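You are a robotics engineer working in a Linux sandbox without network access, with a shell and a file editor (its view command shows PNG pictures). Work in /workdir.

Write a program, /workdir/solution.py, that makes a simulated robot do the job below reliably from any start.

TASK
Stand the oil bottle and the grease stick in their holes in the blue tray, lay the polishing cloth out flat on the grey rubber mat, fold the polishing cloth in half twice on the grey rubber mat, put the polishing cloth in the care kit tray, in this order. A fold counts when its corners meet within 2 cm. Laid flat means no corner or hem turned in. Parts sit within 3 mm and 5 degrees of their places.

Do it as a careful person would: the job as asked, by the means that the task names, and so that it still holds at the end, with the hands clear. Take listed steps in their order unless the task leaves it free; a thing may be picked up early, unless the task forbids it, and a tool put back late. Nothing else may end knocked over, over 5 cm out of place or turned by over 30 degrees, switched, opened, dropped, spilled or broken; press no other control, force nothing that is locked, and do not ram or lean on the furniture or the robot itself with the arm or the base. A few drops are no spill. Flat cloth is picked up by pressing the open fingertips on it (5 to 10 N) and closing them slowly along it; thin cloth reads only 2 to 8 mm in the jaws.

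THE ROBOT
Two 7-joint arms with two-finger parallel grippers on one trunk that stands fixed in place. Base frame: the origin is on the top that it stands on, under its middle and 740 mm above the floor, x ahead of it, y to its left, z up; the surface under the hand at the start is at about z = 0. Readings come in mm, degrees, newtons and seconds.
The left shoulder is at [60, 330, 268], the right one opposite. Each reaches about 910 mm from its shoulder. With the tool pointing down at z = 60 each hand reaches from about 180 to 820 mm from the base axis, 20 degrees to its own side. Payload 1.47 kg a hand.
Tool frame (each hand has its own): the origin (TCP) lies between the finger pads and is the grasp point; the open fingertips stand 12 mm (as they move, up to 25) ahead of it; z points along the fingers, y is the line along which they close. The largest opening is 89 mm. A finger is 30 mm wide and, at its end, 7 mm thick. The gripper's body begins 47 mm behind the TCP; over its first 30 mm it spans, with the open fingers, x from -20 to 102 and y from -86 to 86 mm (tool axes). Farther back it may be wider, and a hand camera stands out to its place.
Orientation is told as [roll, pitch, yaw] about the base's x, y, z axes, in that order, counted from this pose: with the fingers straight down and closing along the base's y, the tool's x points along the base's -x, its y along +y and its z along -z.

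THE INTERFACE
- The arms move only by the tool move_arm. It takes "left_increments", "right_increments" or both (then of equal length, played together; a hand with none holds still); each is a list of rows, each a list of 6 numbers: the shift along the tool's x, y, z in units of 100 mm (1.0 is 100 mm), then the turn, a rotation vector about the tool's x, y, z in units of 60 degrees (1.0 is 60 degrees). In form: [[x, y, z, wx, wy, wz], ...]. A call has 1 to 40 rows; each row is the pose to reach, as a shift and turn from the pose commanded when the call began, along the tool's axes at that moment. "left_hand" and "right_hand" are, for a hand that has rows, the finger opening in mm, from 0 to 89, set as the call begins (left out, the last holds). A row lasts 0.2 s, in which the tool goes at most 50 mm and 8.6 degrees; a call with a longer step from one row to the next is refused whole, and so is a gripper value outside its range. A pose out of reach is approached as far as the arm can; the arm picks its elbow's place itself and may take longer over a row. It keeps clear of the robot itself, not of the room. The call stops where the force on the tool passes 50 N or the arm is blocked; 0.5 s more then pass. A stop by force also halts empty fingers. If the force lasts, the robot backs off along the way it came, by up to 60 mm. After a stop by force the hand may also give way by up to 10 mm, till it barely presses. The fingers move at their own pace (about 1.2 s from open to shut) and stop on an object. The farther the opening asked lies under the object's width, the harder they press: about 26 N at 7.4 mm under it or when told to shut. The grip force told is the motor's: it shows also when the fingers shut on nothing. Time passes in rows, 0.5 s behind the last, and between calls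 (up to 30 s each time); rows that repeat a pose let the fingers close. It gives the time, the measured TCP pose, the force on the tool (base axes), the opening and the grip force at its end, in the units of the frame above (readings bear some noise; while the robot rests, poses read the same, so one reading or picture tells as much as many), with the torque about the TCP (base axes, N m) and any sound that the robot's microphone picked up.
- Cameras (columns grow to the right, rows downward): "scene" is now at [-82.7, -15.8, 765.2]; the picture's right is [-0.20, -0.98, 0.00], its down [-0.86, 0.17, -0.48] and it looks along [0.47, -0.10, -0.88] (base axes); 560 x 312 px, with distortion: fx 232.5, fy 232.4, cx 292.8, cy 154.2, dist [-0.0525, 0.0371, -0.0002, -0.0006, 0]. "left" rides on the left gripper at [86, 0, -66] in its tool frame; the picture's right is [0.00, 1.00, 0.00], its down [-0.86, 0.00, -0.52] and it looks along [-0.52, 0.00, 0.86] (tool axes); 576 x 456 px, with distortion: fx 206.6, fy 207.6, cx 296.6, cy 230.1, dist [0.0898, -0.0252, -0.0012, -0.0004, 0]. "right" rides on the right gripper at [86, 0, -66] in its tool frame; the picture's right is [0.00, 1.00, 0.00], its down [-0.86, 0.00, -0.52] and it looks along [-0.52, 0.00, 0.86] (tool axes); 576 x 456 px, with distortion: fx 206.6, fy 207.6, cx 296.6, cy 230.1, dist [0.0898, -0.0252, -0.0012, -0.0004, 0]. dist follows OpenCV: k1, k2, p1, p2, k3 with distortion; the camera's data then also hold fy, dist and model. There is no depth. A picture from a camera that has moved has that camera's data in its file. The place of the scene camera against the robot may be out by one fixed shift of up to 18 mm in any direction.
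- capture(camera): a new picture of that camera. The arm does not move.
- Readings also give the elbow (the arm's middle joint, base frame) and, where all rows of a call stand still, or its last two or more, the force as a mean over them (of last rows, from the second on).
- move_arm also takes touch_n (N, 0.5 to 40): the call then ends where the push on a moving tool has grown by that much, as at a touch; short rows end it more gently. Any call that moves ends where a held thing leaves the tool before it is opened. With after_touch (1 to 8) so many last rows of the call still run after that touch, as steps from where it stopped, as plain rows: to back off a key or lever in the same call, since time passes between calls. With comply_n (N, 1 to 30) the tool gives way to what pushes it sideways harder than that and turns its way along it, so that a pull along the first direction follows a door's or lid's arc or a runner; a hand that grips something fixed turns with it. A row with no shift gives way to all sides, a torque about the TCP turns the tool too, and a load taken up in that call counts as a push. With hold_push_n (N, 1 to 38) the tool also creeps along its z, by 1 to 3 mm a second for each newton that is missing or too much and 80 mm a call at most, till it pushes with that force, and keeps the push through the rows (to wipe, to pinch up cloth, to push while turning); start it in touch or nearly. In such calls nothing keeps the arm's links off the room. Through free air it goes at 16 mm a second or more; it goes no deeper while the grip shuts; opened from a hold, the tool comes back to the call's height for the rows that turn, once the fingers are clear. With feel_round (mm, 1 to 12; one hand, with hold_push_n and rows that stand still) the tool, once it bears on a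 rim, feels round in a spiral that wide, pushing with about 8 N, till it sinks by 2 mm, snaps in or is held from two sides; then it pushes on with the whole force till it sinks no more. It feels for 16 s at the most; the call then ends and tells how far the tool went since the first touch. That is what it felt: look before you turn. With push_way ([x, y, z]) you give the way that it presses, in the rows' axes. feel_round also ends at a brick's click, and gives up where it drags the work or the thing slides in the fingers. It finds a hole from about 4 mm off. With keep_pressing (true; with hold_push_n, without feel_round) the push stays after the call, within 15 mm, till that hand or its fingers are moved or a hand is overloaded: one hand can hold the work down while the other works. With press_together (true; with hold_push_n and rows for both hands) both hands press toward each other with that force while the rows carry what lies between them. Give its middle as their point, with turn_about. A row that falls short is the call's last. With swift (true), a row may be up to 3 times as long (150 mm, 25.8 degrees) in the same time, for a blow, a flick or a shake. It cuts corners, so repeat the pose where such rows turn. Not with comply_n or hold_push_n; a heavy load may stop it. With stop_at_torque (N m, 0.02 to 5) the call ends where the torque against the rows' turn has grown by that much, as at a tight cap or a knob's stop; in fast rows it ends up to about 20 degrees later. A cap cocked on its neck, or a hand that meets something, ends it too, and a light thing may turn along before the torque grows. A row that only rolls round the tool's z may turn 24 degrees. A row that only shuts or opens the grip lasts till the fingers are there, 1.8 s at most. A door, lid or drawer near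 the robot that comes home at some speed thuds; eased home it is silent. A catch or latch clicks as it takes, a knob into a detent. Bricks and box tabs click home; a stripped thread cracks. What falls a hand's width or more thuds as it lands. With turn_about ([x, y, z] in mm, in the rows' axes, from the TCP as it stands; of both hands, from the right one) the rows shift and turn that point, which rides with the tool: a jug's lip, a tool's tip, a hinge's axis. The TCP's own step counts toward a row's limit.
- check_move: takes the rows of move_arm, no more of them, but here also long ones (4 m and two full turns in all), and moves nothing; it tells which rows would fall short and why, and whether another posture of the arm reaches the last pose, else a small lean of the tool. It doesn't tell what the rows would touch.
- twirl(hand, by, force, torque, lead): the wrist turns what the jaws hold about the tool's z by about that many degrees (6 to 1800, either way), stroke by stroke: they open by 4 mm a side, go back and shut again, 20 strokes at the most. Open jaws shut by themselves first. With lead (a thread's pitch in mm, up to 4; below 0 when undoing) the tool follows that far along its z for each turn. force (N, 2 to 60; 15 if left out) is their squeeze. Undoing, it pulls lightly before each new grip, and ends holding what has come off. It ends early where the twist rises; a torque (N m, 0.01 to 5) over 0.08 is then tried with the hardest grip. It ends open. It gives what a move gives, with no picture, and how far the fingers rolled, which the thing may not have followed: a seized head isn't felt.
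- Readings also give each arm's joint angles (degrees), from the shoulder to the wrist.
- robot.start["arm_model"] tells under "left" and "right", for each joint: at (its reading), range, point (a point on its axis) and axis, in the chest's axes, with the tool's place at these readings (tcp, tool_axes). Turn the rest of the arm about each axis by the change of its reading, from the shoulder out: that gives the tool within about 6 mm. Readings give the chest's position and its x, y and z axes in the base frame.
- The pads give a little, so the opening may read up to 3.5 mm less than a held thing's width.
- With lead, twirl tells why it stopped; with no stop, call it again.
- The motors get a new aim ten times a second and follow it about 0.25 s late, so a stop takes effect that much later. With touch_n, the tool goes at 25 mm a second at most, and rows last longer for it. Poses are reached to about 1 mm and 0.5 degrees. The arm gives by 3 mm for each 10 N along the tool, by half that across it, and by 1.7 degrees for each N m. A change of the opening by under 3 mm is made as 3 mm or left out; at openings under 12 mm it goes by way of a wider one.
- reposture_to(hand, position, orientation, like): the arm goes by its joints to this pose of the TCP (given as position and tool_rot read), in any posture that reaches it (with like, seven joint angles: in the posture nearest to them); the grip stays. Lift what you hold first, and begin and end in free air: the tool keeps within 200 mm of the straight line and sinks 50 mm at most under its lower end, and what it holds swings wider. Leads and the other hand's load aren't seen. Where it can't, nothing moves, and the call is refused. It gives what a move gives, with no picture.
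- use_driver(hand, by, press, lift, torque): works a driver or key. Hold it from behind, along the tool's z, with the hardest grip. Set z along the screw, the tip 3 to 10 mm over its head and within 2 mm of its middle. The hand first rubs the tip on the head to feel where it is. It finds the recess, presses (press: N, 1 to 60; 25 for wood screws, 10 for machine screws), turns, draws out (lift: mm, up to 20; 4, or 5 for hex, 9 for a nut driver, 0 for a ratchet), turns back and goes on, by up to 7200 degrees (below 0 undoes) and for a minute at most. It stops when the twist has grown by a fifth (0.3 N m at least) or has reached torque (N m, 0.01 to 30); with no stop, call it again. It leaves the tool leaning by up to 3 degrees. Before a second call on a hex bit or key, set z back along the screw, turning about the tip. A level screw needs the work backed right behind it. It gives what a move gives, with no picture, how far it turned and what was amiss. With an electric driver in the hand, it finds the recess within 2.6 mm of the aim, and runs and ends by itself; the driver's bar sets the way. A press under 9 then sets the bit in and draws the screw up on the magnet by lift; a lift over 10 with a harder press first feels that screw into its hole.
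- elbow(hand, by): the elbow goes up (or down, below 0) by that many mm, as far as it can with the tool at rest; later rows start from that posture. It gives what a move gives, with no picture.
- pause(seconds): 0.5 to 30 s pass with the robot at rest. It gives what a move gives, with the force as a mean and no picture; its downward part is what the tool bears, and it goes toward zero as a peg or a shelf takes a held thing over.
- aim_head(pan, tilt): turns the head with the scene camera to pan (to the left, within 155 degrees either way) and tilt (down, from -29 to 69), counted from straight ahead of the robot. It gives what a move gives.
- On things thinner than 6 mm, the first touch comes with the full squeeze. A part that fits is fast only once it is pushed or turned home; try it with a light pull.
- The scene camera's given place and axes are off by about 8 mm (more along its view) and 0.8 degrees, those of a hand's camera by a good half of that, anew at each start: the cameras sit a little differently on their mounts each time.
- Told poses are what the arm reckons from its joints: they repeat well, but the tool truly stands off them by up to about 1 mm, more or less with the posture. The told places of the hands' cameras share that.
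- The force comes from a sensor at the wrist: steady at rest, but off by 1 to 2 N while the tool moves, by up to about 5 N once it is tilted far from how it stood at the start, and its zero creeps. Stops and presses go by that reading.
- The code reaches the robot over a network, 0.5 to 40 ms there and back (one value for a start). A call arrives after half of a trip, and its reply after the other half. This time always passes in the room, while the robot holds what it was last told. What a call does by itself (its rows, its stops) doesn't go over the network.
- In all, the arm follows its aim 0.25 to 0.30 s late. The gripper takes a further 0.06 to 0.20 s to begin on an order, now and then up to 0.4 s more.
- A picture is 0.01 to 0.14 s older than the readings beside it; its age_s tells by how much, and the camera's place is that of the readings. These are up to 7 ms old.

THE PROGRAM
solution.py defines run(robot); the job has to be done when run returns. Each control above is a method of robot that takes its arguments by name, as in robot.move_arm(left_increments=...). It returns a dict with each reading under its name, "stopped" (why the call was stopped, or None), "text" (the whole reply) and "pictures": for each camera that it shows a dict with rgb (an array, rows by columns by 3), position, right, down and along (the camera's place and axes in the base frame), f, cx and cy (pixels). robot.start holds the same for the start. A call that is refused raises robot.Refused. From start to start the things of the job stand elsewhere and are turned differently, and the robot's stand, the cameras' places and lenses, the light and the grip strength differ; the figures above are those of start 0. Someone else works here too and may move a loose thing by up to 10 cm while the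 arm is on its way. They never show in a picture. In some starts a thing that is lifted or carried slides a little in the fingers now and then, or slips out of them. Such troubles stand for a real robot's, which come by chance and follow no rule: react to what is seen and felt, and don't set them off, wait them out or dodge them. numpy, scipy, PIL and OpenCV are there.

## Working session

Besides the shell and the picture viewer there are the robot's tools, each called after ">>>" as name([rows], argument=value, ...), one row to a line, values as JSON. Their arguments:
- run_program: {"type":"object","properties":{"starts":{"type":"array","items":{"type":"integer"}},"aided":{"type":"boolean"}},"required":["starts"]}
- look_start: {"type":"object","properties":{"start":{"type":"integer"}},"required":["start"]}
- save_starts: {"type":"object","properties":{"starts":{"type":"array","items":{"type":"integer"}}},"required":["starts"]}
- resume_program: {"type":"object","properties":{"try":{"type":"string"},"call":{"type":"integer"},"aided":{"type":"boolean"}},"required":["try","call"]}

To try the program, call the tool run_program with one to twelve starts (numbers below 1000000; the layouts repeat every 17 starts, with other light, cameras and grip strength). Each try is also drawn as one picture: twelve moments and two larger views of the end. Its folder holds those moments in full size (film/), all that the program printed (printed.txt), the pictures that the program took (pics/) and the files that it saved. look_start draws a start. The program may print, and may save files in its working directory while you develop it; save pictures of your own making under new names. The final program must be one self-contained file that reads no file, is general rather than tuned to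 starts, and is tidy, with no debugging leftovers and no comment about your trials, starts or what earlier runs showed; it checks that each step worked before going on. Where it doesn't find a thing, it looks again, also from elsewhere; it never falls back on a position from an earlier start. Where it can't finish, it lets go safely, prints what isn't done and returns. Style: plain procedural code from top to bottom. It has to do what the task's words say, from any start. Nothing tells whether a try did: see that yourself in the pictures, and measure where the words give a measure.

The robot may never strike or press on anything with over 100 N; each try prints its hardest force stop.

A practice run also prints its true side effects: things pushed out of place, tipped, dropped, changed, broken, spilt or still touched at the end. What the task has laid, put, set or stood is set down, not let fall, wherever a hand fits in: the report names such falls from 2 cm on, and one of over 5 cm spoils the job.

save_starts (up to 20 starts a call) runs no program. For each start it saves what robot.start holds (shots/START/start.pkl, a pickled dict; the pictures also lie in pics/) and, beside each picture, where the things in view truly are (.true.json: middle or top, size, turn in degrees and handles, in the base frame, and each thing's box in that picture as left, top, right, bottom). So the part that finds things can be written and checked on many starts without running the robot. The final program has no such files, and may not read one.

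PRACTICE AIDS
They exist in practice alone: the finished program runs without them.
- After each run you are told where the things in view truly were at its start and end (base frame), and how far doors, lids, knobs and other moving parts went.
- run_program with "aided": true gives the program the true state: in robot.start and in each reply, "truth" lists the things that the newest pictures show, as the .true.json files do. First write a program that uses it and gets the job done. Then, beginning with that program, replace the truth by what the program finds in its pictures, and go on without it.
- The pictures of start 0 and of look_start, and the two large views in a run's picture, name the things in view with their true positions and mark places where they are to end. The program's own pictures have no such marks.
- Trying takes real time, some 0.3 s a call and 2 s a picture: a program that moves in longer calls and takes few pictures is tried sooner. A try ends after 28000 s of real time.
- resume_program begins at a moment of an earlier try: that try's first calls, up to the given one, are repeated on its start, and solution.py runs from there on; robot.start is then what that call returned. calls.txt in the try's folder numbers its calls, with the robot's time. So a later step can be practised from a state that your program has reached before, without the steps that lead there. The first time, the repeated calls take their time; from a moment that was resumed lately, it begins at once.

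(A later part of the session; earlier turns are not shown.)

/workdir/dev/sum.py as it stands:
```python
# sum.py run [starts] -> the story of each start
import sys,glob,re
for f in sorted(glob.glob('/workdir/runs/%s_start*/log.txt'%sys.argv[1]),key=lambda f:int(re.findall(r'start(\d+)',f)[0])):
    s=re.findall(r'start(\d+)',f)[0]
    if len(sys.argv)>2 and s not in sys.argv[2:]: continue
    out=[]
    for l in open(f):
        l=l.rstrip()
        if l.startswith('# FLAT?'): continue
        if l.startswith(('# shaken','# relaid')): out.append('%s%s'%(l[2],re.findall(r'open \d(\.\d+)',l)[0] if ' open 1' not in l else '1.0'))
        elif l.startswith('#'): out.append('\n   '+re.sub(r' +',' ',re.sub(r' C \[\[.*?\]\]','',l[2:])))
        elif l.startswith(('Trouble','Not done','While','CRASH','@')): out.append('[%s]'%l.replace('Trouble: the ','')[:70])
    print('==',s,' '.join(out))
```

>>> run_program(starts=[0,1,2,3,4,5,6,7,8,9,10,11], aided=true)

```text
start 0: the program ran to its end; ended at 563 s after 314 calls; force stops 0; side effects: none; picture: runs/082_start0/film.png
truly, at the start (base frame, mm): rail oil bottle middle [362.0, -334.0, 47.0], turned -113.0 degrees; grease stick middle [228.0, -424.0, 32.0], turned -62.0 degrees; polishing cloth middle [166.0, -133.0, 21.0], its own corners [[68.0, -195.0, 1.0], [131.0, -88.0, 1.0], [266.0, -163.0, 1.0], [211.0, -272.0, 1.0]], 29% lying open; grey rubber mat top [491.0, 4.0, 3.0], turned 45.0 degrees; care kit tray top [767.0, 223.0, 4.0], turned 45.0 degrees
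truly, at the end (base frame, mm): rail oil bottle middle [618.0, 277.0, 53.0], turned -81.0 degrees; grease stick middle [713.0, 373.0, 38.0], turned 61.0 degrees; polishing cloth middle [759.0, 218.0, 8.0], its own corners [[644.0, 218.0, 6.0], [639.0, 207.0, 6.0], [650.0, 195.0, 8.0], [667.0, 217.0, 24.0]], 28% lying open; grey rubber mat top [491.0, 4.0, 3.0], turned 45.0 degrees; care kit tray top [767.0, 223.0, 4.0], turned 45.0 degrees; ball bearing middle [428.0, 582.0, 11.0], turned 51.0 degrees; ball bearing middle [385.0, 620.0, 11.0], turned 52.0 degrees; spare bearing bin middle [445.0, 644.0, 35.0], turned 47.0 degrees; ball bearing middle [469.0, 623.0, 11.0], turned 52.0 degrees; ball bearing middle [423.0, 665.0, 11.0], turned 46.0 degrees; ball bearing middle [506.0, 668.0, 11.0], turned 43.0 degrees; ball bearing middle [462.0, 705.0, 11.0], turned 42.0 degrees
END C [[644,218,6],[639,207,6],[650,195,8],[667,217,24]] top 26 open 0.28 r [618 277  53] t0 g [713 373  38] t0 real 1333

start 1: the program ran to its end; ended at 822 s after 463 calls; force stops 0; side effects: none; picture: runs/082_start1/film.png
truly, at the start (base frame, mm): rail oil bottle middle [341.0, -310.0, 47.0], turned 86.0 degrees; grease stick middle [238.0, -353.0, 32.0], turned 35.0 degrees; polishing cloth middle [94.0, -140.0, 21.0], its own corners [[26.0, -224.0, 1.0], [30.0, -101.0, 3.0], [213.0, -136.0, 1.0], [172.0, -257.0, 1.0]], 29% lying open; grey rubber mat top [421.0, 4.0, 3.0], turned 45.0 degrees; care kit tray top [696.0, 223.0, 4.0], turned 45.0 degrees; care kit tray middle [675.0, 244.0, 15.0], turned 45.0 degrees
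truly, at the end (base frame, mm): rail oil bottle middle [547.0, 277.0, 53.0], turned 164.0 degrees; grease stick middle [642.0, 374.0, 38.0], turned 134.0 degrees; polishing cloth middle [697.0, 228.0, 11.0], its own corners [[577.0, 239.0, 5.0], [599.0, 215.0, 9.0], [604.0, 240.0, 20.0], [583.0, 231.0, 18.0]], 28% lying open; grey rubber mat top [421.0, 4.0, 3.0], turned 45.0 degrees; care kit tray top [697.0, 223.0, 4.0], turned 45.0 degrees; ball bearing middle [357.0, 582.0, 11.0], turned 51.0 degrees; ball bearing middle [398.0, 623.0, 11.0], turned 52.0 degrees; spare bearing bin middle [375.0, 644.0, 35.0], turned 47.0 degrees; ball bearing middle [314.0, 620.0, 11.0], turned 52.0 degrees; ball bearing middle [435.0, 668.0, 11.0], turned 43.0 degrees; ball bearing middle [353.0, 665.0, 11.0], turned 46.0 degrees; ball bearing middle [392.0, 705.0, 11.0], turned 42.0 degrees; care kit tray middle [675.0, 244.0, 15.0], turned 45.0 degrees
END C [[577,239,5],[599,215,9],[604,240,20],[583,231,18]] top 44 open 0.28 r [547 277  53] t0 g [642 374  38] t0 real 2222

start 2: the program ran to its end; ended at 650 s after 346 calls; force stops 1, the hardest at 50 N; side effects: none; picture: runs/082_start2/film.png
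truly, at the start (base frame, mm): rail oil bottle middle [335.0, -291.0, 47.0], turned 10.0 degrees; grease stick middle [269.0, -391.0, 32.0], turned 32.0 degrees; polishing cloth middle [149.0, -114.0, 21.0], its own corners [[71.0, -188.0, 1.0], [102.0, -72.0, 1.0], [257.0, -110.0, 4.0], [263.0, -213.0, 1.0]], 30% lying open; grey rubber mat top [421.0, 4.0, 3.0], turned 45.0 degrees; care kit tray top [696.0, 223.0, 4.0], turned 45.0 degrees; care kit tray middle [675.0, 244.0, 15.0], turned 45.0 degrees
truly, at the end (base frame, mm): rail oil bottle middle [545.0, 278.0, 53.0], turned 80.0 degrees; grease stick middle [641.0, 375.0, 38.0], turned 136.0 degrees; polishing cloth middle [689.0, 214.0, 9.0], its own corners [[570.0, 215.0, 5.0], [618.0, 203.0, 7.0], [585.0, 215.0, 5.0], [590.0, 214.0, 14.0]], 27% lying open; grey rubber mat top [421.0, 4.0, 3.0], turned 45.0 degrees; care kit tray top [696.0, 224.0, 4.0], turned 45.0 degrees; ball bearing middle [357.0, 582.0, 11.0], turned 51.0 degrees; ball bearing middle [398.0, 623.0, 11.0], turned 52.0 degrees; spare bearing bin middle [375.0, 644.0, 35.0], turned 47.0 degrees; ball bearing middle [314.0, 620.0, 11.0], turned 52.0 degrees; ball bearing middle [435.0, 668.0, 11.0], turned 43.0 degrees; ball bearing middle [353.0, 665.0, 11.0], turned 46.0 degrees; ball bearing middle [392.0, 705.0, 11.0], turned 42.0 degrees; care kit tray middle [675.0, 245.0, 15.0], turned 45.0 degrees
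END C [[570,215,5],[618,203,7],[585,215,5],[590,214,14]] top 30 open 0.27 r [545 278  53] t0 g [641 375  38] t0 real 1640

start 3: the program ran to its end; ended at 457 s after 229 calls; force stops 4, the hardest at 59 N; side effects: none; picture: runs/082_start3/film.png
truly, at the start (base frame, mm): rail oil bottle middle [364.0, -288.0, 47.0], turned 104.0 degrees; grease stick middle [426.0, -323.0, 32.0], turned -8.0 degrees; polishing cloth middle [202.0, -149.0, 17.0], its own corners [[175.0, -255.0, 1.0], [129.0, -136.0, 1.0], [291.0, -80.0, 1.0], [338.0, -200.0, 1.0]], 34% lying open; grey rubber mat top [295.0, 200.0, 3.0], turned 90.0 degrees; care kit tray top [335.0, 550.0, 4.0], turned 90.0 degrees; care kit tray middle [305.0, 550.0, 15.0], turned 90.0 degrees
truly, at the end (base frame, mm): rail oil bottle middle [191.0, 481.0, 53.0], turned -127.0 degrees; polishing cloth middle [323.0, 224.0, 11.0], its own corners [[449.0, 87.0, 43.0], [447.0, 369.0, 4.0], [149.0, 351.0, 4.0], [198.0, 87.0, 4.0]], 69% lying open; grey rubber mat top [295.0, 200.0, 3.0], turned 90.0 degrees; care kit tray top [335.0, 550.0, 4.0], turned 90.0 degrees; care kit tray middle [305.0, 550.0, 15.0], turned 90.0 degrees; red tape gun middle [281.0, -764.0, 29.0], turned -170.0 degrees
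END C [[449,87,43],[447,369,4],[149,351,4],[198,87,4]] top 43 open 0.69 r [191 481  53] t0 g [189 617  38] t0 real 930

start 4: the program ran to its end; ended at 545 s after 288 calls; force stops 0; side effects: none; picture: runs/082_start4/film.png
truly, at the start (base frame, mm): rail oil bottle middle [424.0, -268.0, 47.0], turned 171.0 degrees; grease stick middle [254.0, -351.0, 32.0], turned 160.0 degrees; polishing cloth middle [185.0, -189.0, 21.0], its own corners [[85.0, -235.0, 1.0], [143.0, -126.0, 1.0], [287.0, -209.0, 1.0], [263.0, -322.0, 1.0]], 32% lying open; grey rubber mat top [491.0, 4.0, 3.0], turned 45.0 degrees; care kit tray top [767.0, 223.0, 4.0], turned 45.0 degrees
truly, at the end (base frame, mm): rail oil bottle middle [618.0, 278.0, 53.0], turned -118.0 degrees; grease stick middle [713.0, 375.0, 38.0], turned -105.0 degrees; polishing cloth middle [227.0, -166.0, 25.0], its own corners [[197.0, -125.0, 77.0], [332.0, -200.0, 1.0], [244.0, -105.0, 14.0], [235.0, -78.0, 22.0]], 19% lying open; grey rubber mat top [491.0, 4.0, 3.0], turned 45.0 degrees; care kit tray top [768.0, 224.0, 4.0], turned 45.0 degrees; spare bearing bin middle [445.0, 643.0, 35.0], turned 47.0 degrees; ball bearing middle [469.0, 623.0, 11.0], turned 52.0 degrees; ball bearing middle [424.0, 665.0, 11.0], turned 46.0 degrees; ball bearing middle [506.0, 668.0, 11.0], turned 43.0 degrees; ball bearing middle [463.0, 705.0, 11.0], turned 42.0 degrees
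END C [[197,-125,77],[332,-200,1],[244,-105,14],[235,-78,22]] top 77 open 0.19 r [618 278  53] t0 g [713 375  38] t0 real 1549

start 5: the program ran to its end; ended at 487 s after 266 calls; force stops 0; side effects: none; picture: runs/082_start5/film.png
truly, at the start (base frame, mm): rail oil bottle middle [328.0, -231.0, 47.0], turned 63.0 degrees; grease stick middle [249.0, -431.0, 32.0], turned 11.0 degrees; polishing cloth middle [151.0, -128.0, 20.0], its own corners [[69.0, -194.0, 1.0], [106.0, -78.0, 1.0], [282.0, -141.0, 6.0], [219.0, -255.0, 1.0]], 30% lying open; grey rubber mat top [421.0, 4.0, 3.0], turned 45.0 degrees; care kit tray top [696.0, 223.0, 4.0], turned 45.0 degrees
truly, at the end (base frame, mm): rail oil bottle middle [528.0, 402.0, 53.0], turned 95.0 degrees; grease stick middle [567.0, 295.0, 15.0], turned 70.0 degrees; polishing cloth middle [151.0, -128.0, 20.0], its own corners [[69.0, -194.0, 1.0], [106.0, -78.0, 1.0], [282.0, -141.0, 6.0], [219.0, -255.0, 1.0]], 30% lying open; grey rubber mat top [421.0, 4.0, 3.0], turned 45.0 degrees; care kit tray top [651.0, 301.0, 4.0], turned 25.0 degrees; ball bearing middle [357.0, 582.0, 11.0], turned 51.0 degrees; ball bearing middle [398.0, 623.0, 11.0], turned 52.0 degrees; spare bearing bin middle [375.0, 644.0, 35.0], turned 47.0 degrees; ball bearing middle [314.0, 620.0, 11.0], turned 52.0 degrees; ball bearing middle [435.0, 668.0, 11.0], turned 43.0 degrees; ball bearing middle [353.0, 665.0, 11.0], turned 46.0 degrees; ball bearing middle [392.0, 705.0, 11.0], turned 42.0 degrees; care kit tray middle [638.0, 328.0, 15.0], turned 25.0 degrees
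END C [[69,-194,1],[106,-78,1],[282,-141,6],[219,-255,1]] top 61 open 0.30 r [528 402  53] t0 g [567 295  15] t90 real 728

start 6: the program ran to its end; ended at 734 s after 411 calls; force stops 0; side effects: none; picture: runs/082_start6/film.png
truly, at the start (base frame, mm): rail oil bottle middle [393.0, -293.0, 47.0], turned 39.0 degrees; grease stick middle [324.0, -353.0, 32.0], turned 163.0 degrees; polishing cloth middle [208.0, -165.0, 19.0], its own corners [[120.0, -215.0, 1.0], [166.0, -111.0, 1.0], [317.0, -199.0, 1.0], [258.0, -293.0, 1.0]], 30% lying open; grey rubber mat top [491.0, 4.0, 3.0], turned 45.0 degrees; care kit tray top [767.0, 223.0, 4.0], turned 45.0 degrees; care kit tray middle [746.0, 244.0, 15.0], turned 45.0 degrees
truly, at the end (base frame, mm): rail oil bottle middle [615.0, 277.0, 53.0], turned 113.0 degrees; grease stick middle [711.0, 375.0, 38.0], turned -102.0 degrees; polishing cloth middle [495.0, -10.0, 4.0], its own corners [[498.0, 222.0, 9.0], [715.0, -5.0, 4.0], [501.0, -241.0, 10.0], [260.0, -10.0, 6.0]], 98% lying open; grey rubber mat top [491.0, 4.0, 3.0], turned 45.0 degrees; care kit tray top [766.0, 224.0, 4.0], turned 45.0 degrees; ball bearing middle [428.0, 582.0, 11.0], turned 51.0 degrees; ball bearing middle [385.0, 620.0, 11.0], turned 52.0 degrees; spare bearing bin middle [445.0, 644.0, 35.0], turned 47.0 degrees
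@ out of time
END C [[498,222,9],[715,-5,4],[501,-241,10],[260,-10,6]] top 14 open 0.98 r [615 277  53] t0 g [711 375  38] t0 real 1907

start 7: the program ran to its end; ended at 552 s after 303 calls; force stops 1, the hardest at 60 N; side effects: none; picture: runs/082_start7/film.png
truly, at the start (base frame, mm): rail oil bottle middle [389.0, -267.0, 47.0], turned 133.0 degrees; grease stick middle [273.0, -380.0, 32.0], turned -116.0 degrees; polishing cloth middle [200.0, -181.0, 23.0], its own corners [[94.0, -222.0, 1.0], [164.0, -114.0, 1.0], [308.0, -204.0, 1.0], [315.0, -289.0, 1.0]], 29% lying open; grey rubber mat top [491.0, 4.0, 3.0], turned 45.0 degrees; care kit tray top [767.0, 223.0, 4.0], turned 45.0 degrees; care kit tray middle [746.0, 244.0, 15.0], turned 45.0 degrees
truly, at the end (base frame, mm): rail oil bottle middle [595.0, 261.0, 53.0], turned -158.0 degrees; grease stick middle [690.0, 357.0, 38.0], turned -11.0 degrees; polishing cloth middle [770.0, 229.0, 10.0], its own corners [[655.0, 228.0, 5.0], [684.0, 251.0, 6.0], [668.0, 229.0, 5.0], [661.0, 223.0, 8.0]], 25% lying open; grey rubber mat top [491.0, 4.0, 3.0], turned 45.0 degrees; care kit tray top [745.0, 206.0, 4.0], turned 45.0 degrees; spare bearing bin middle [445.0, 644.0, 35.0], turned 47.0 degrees; ball bearing middle [506.0, 668.0, 11.0], turned 43.0 degrees
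END C [[655,228,5],[684,251,6],[668,229,5],[661,223,8]] top 27 open 0.25 r [595 261  53] t0 g [690 357  38] t0 real 1350

start 8: the program ran to its end; ended at 779 s after 444 calls; force stops 0; side effects: none; picture: runs/082_start8/film.png
truly, at the start (base frame, mm): rail oil bottle middle [296.0, -363.0, 47.0], turned -149.0 degrees; grease stick middle [366.0, -320.0, 32.0], turned -125.0 degrees; polishing cloth middle [203.0, -164.0, 20.0], its own corners [[122.0, -221.0, 1.0], [141.0, -112.0, 1.0], [316.0, -171.0, 1.0], [338.0, -253.0, 1.0]], 29% lying open; grey rubber mat top [491.0, 4.0, 3.0], turned 45.0 degrees; care kit tray top [767.0, 223.0, 4.0], turned 45.0 degrees; care kit tray middle [746.0, 244.0, 15.0], turned 45.0 degrees
truly, at the end (base frame, mm): rail oil bottle middle [615.0, 277.0, 53.0], turned -59.0 degrees; grease stick middle [712.0, 374.0, 38.0], turned -37.0 degrees; polishing cloth middle [495.0, 32.0, 5.0], its own corners [[512.0, -205.0, 5.0], [290.0, 12.0, 17.0], [506.0, 242.0, 4.0], [727.0, 53.0, 4.0]], 97% lying open; grey rubber mat top [491.0, 4.0, 3.0], turned 45.0 degrees; care kit tray top [767.0, 223.0, 4.0], turned 45.0 degrees
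@ out of time
END C [[512,-205,5],[290,12,17],[506,242,4],[727,53,4]] top 20 open 0.97 r [615 277  53] t0 g [712 374  38] t0 real 2210

start 9: the program ran to its end; ended at 860 s after 477 calls; force stops 0; side effects: none; picture: runs/082_start9/film.png
truly, at the start (base frame, mm): rail oil bottle middle [381.0, -262.0, 47.0], turned 49.0 degrees; grease stick middle [341.0, -375.0, 32.0], turned 75.0 degrees; polishing cloth middle [222.0, -111.0, 23.0], its own corners [[154.0, -186.0, 1.0], [157.0, -67.0, 1.0], [311.0, -87.0, 4.0], [229.0, -199.0, 4.0]], 29% lying open; grey rubber mat top [491.0, 4.0, 3.0], turned 45.0 degrees; care kit tray top [767.0, 223.0, 4.0], turned 45.0 degrees; care kit tray middle [746.0, 244.0, 15.0], turned 45.0 degrees
truly, at the end (base frame, mm): rail oil bottle middle [617.0, 277.0, 53.0], turned 112.0 degrees; grease stick middle [712.0, 374.0, 38.0], turned 168.0 degrees; polishing cloth middle [474.0, -35.0, 16.0], its own corners [[392.0, 49.0, 12.0], [392.0, 45.0, 12.0], [414.0, -53.0, 4.0], [432.0, -49.0, 4.0]], 30% lying open; grey rubber mat top [491.0, 4.0, 3.0], turned 45.0 degrees; care kit tray top [768.0, 223.0, 4.0], turned 45.0 degrees; spare bearing bin middle [445.0, 644.0, 35.0], turned 47.0 degrees; ball bearing middle [469.0, 623.0, 11.0], turned 52.0 degrees; ball bearing middle [423.0, 665.0, 11.0], turned 46.0 degrees; ball bearing middle [506.0, 668.0, 11.0], turned 43.0 degrees; ball bearing middle [462.0, 705.0, 11.0], turned 42.0 degrees
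@ out of time
END C [[392,49,12],[392,45,12],[414,-53,4],[432,-49,4]] top 54 open 0.30 r [617 277  53] t0 g [712 374  38] t0 real 2157

start 10: the program ran to its end; ended at 478 s after 253 calls; force stops 0; side effects: none; picture: runs/082_start10/film.png
truly, at the start (base frame, mm): rail oil bottle middle [284.0, -412.0, 47.0], turned 117.0 degrees; grease stick middle [319.0, -365.0, 32.0], turned -125.0 degrees; polishing cloth middle [210.0, -163.0, 17.0], its own corners [[133.0, -238.0, 1.0], [137.0, -117.0, 1.0], [326.0, -133.0, 3.0], [357.0, -206.0, 1.0]], 31% lying open; grey rubber mat top [491.0, 4.0, 3.0], turned 45.0 degrees; care kit tray top [767.0, 223.0, 4.0], turned 45.0 degrees; care kit tray middle [746.0, 244.0, 15.0], turned 45.0 degrees
truly, at the end (base frame, mm): rail oil bottle middle [618.0, 278.0, 53.0], turned -148.0 degrees; grease stick middle [713.0, 375.0, 38.0], turned -32.0 degrees; polishing cloth middle [759.0, 215.0, 9.0], its own corners [[639.0, 206.0, 7.0], [643.0, 200.0, 5.0], [657.0, 189.0, 7.0], [662.0, 215.0, 22.0]], 26% lying open; grey rubber mat top [491.0, 4.0, 3.0], turned 45.0 degrees; care kit tray top [767.0, 223.0, 4.0], turned 45.0 degrees; spare bearing bin middle [445.0, 644.0, 35.0], turned 47.0 degrees; ball bearing middle [469.0, 623.0, 11.0], turned 52.0 degrees; ball bearing middle [423.0, 665.0, 11.0], turned 46.0 degrees; ball bearing middle [506.0, 668.0, 11.0], turned 43.0 degrees; ball bearing middle [462.0, 705.0, 11.0], turned 42.0 degrees
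END C [[639,206,7],[643,200,5],[657,189,7],[662,215,22]] top 33 open 0.26 r [618 278  53] t0 g [713 375  38] t0 real 1144

start 11: the program ran to its end; ended at 388 s after 222 calls; force stops 1, the hardest at 61 N; side effects: none; picture: runs/082_start11/film.png
truly, at the start (base frame, mm): rail oil bottle middle [264.0, -402.0, 47.0], turned -178.0 degrees; grease stick middle [375.0, -309.0, 32.0], turned 38.0 degrees; polishing cloth middle [234.0, -154.0, 18.0], its own corners [[162.0, -225.0, 1.0], [171.0, -105.0, 2.0], [330.0, -138.0, 4.0], [355.0, -232.0, 1.0]], 28% lying open; grey rubber mat top [491.0, 4.0, 3.0], turned 45.0 degrees; care kit tray top [767.0, 223.0, 4.0], turned 45.0 degrees
truly, at the end (base frame, mm): rail oil bottle middle [616.0, 278.0, 53.0], turned -84.0 degrees; grease stick middle [711.0, 375.0, 38.0], turned 119.0 degrees; polishing cloth middle [387.0, -48.0, 5.0], its own corners [[265.0, 106.0, 10.0], [293.0, -155.0, 19.0], [557.0, -198.0, 7.0], [532.0, 122.0, 6.0]], 86% lying open; grey rubber mat top [491.0, 4.0, 3.0], turned 45.0 degrees; care kit tray top [767.0, 224.0, 4.0], turned 45.0 degrees; spare bearing bin middle [445.0, 644.0, 35.0], turned 47.0 degrees; ball bearing middle [469.0, 623.0, 11.0], turned 52.0 degrees; ball bearing middle [423.0, 665.0, 11.0], turned 46.0 degrees; ball bearing middle [506.0, 668.0, 11.0], turned 43.0 degrees; ball bearing middle [462.0, 705.0, 11.0], turned 42.0 degrees
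END C [[265,106,10],[293,-155,19],[557,-198,7],[532,122,6]] top 23 open 0.86 r [616 278  53] t0 g [711 375  38] t0 real 830
```

```bash
cd /workdir; python3 dev/sum.py 082
```

```text
== 0 [left hand lost its hold] s.83 r.97 
   FLAT sides [332. 337. 331. 315.] z [ 4. 4. 4. 20.] t416 top 20 open 0.98 
   FOLD1 ( 0 0 z 4) ( 7 -4 z 5) max 9 | ( 0 0 z 4) ( 2 -9 z20) max 18 t446 top 20 open 0.52 
   FOLD2 ( 0 0 z 5) ( 10 -1 z 6) ( 12 16 z 8) ( -6 18 z22) max 29 t506 top 26 open 0.27 
   DRAWN ( 0 0 z 6) ( 11 4 z 6) ( 12 21 z 8) (-16 17 z24) max 35 t554 top 26 open 0.28 
   STOWED t559 top 26 open 0.28
== 1 s.50 s.83 r.98 
   FLAT sides [328. 325. 329. 330.] z [ 4. 4. 15. 9.] t516 top 15 open 0.98 
   FOLD1 ( 0 0 z 5) ( -2 -13 z 7) max 13 | ( 0 0 z20) ( 13 5 z33) max 19 t545 top 33 open 0.51 [cloth does not lie as it should] s.99 
   FLAT sides [326. 327. 334. 327.] z [ 4. 4. 13. 10.] t676 top 13 open 0.99 
   FOLD1 ( 0 0 z 6) ( 39 -5 z 8) max 39 | ( 0 0 z 7) (-10 -3 z20) max 16 t711 top 20 open 0.51 
   FOLD2 ( 0 0 z 4) ( -6 42 z 8) ( 5 8 z12) ( -3 27 z24) max 43 t766 top 39 open 0.26 
   DRAWN ( 0 0 z 5) ( 1 33 z 9) ( 1 10 z18) (-20 18 z20) max 33 t814 top 44 open 0.28 
   STOWED t818 top 44 open 0.28
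== 2 [Trouble: no free corner of the cloth was seen] s.76 r1.0 
   FLAT sides [330. 335. 334. 331.] z [14. 4. 14. 4.] t512 top 14 open 1.00 
   FOLD1 ( 0 0 z 5) ( 42 -37 z18) max 58 | ( 0 0 z 4) ( 4 0 z 4) max 4 t540 top 24 open 0.51 
   FOLD2 ( 0 0 z 4) ( -4 13 z 4) (-13 44 z 6) ( 5 16 z16) max 46 t593 top 27 open 0.27 
   DRAWN ( 0 0 z 5) (-11 11 z 5) (-25 42 z 7) (-13 15 z14) max 50 t643 top 30 open 0.27 
   STOWED t647 top 30 open 0.27
== 3 [oil bottle has slid in the fingers] [left hand lost its hold] s.69 [arm was stopped: stopped in row 27 (left hand): the force on the tool ] [right hand fell short of its aim] [arm was stopped: stopped in row 29 (right hand): the arm was blocked (] [arm was stopped: stopped in row 29 (right hand): the force on the tool] [arm was stopped: stopped in row 29 (right hand): the force on the tool] [left hand fell short of its aim] [arm was stopped: stopped in row 29 (right hand): the force on the tool] [right hand fell short of its aim] [Not done: flattening, folding and stowing the cloth]
== 4 [cloth is no longer where it was] [left hand fell short of its aim] [right hand fell short of its aim] [Trouble: no free corner of the cloth was seen] [left hand fell short of its aim] [left hand fell short of its aim] [left hand fell short of its aim] [left hand fell short of its aim] [Not done: flattening, folding and stowing the cloth]
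== 5 [right hand lost its hold] [left hand lost its hold] [hole for the grease stick was not seen] [left hand lost its hold] [grease stick was not found] [grease stick was not found] [grease stick was not found] [grease stick was not found] [Not done: standing the grease stick in its hole; flattening, folding a]
== 6 s.90 r.98 
   FLAT sides [331. 329. 335. 328.] z [12. 4. 5. 9.] t385 top 20 open 0.98 
   FOLD1 ( 0 0 z 4) ( 4 2 z 5) max 4 | ( 0 0 z 4) ( 6 2 z10) max 8 t413 top 18 open 0.51 
   FOLD2 ( 0 0 z 4) ( 48 53 z 4) ( 67 117 z 4) ( 11 9 z 8) max 135 t472 top 40 open 0.32 [cloth does not lie as it should] [Trouble: no free corner of the cloth was seen] [Trouble: no free corner of the cloth was seen] s.98 [@ out of time]
== 7 s.92 r.98 
   FLAT sides [335. 330. 324. 338.] z [ 7. 4. 14. 4.] t362 top 15 open 0.98 
   FOLD1 ( 0 0 z11) ( 2 -3 z17) max 7 | ( 0 0 z 4) (-14 8 z 4) max 16 t405 top 21 open 0.51 
   FOLD2 ( 0 0 z 4) (-12 9 z 4) (-28 2 z 5) ( -7 7 z 8) max 28 t462 top 33 open 0.25 
   DRAWN ( 0 0 z 5) (-32 -2 z 5) ( -6 9 z 5) ( -5 6 z 8) max 32 t513 top 37 open 0.24 [arm was stopped: stopped in row 6 (left hand): the force on the tool p] 
   STOWED t548 top 27 open 0.25
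== 8 s.38 s.77 r.87 [right hand lost its hold] r.96 r.96 [@ out of time]
== 9 [cloth is no longer where it was] [right hand fell short of its aim] [right hand lost its hold] s.98 [left hand lost its hold] r1.0 r1.0 
   FLAT sides [333. 331. 330. 325.] z [ 4. 4. 10. 12.] t731 top 13 open 1.00 
   FOLD1 ( 0 0 z 9) ( 10 -6 z11) max 11 | ( 0 0 z 4) ( -2 2 z 4) max 3 t767 top 16 open 0.51 
   FOLD2 ( 0 0 z 4) ( 18 -1 z 4) ( 14 -101 z12) ( 13 -105 z12) max 106 t830 top 54 open 0.30 [cloth does not lie as it should] [@ out of time]
== 10 s1.0 
   FLAT sides [333. 332. 333. 331.] z [ 9. 4. 4. 15.] t325 top 15 open 1.00 
   FOLD1 ( 0 0 z 6) ( 7 11 z10) max 14 | ( 0 0 z 4) ( -3 -12 z18) max 19 t362 top 26 open 0.52 
   FOLD2 ( 0 0 z 4) ( 1 7 z 4) ( 1 29 z 5) ( -5 18 z23) max 29 t419 top 35 open 0.25 
   DRAWN ( 0 0 z 5) ( -1 -7 z 7) ( -2 18 z 7) (-24 3 z22) max 30 t471 top 33 open 0.26 
   STOWED t474 top 33 open 0.26
== 11 [arm was stopped: stopped in row 2 (right hand): the force on the tool ] [cloth is no longer where it was] [cloth is no longer where it was] [cloth is no longer where it was] [cloth is no longer where it was] [cloth is no longer where it was] [cloth is no longer where it was] [cloth is no longer where it was] [Not done: flattening, folding and stowing the cloth]
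```

```bash
cd /workdir; wc -l src/*.py; ls runs | tail -5
```

```text
  368 src/p0_head.py
  459 src/p1_sight.py
  190 src/p2_parts.py
  421 src/p3_cloth.py
  234 src/p4_fold.py
   43 src/p5_run.py
 1715 total
082_start5
082_start6
082_start7
082_start8
082_start9
```

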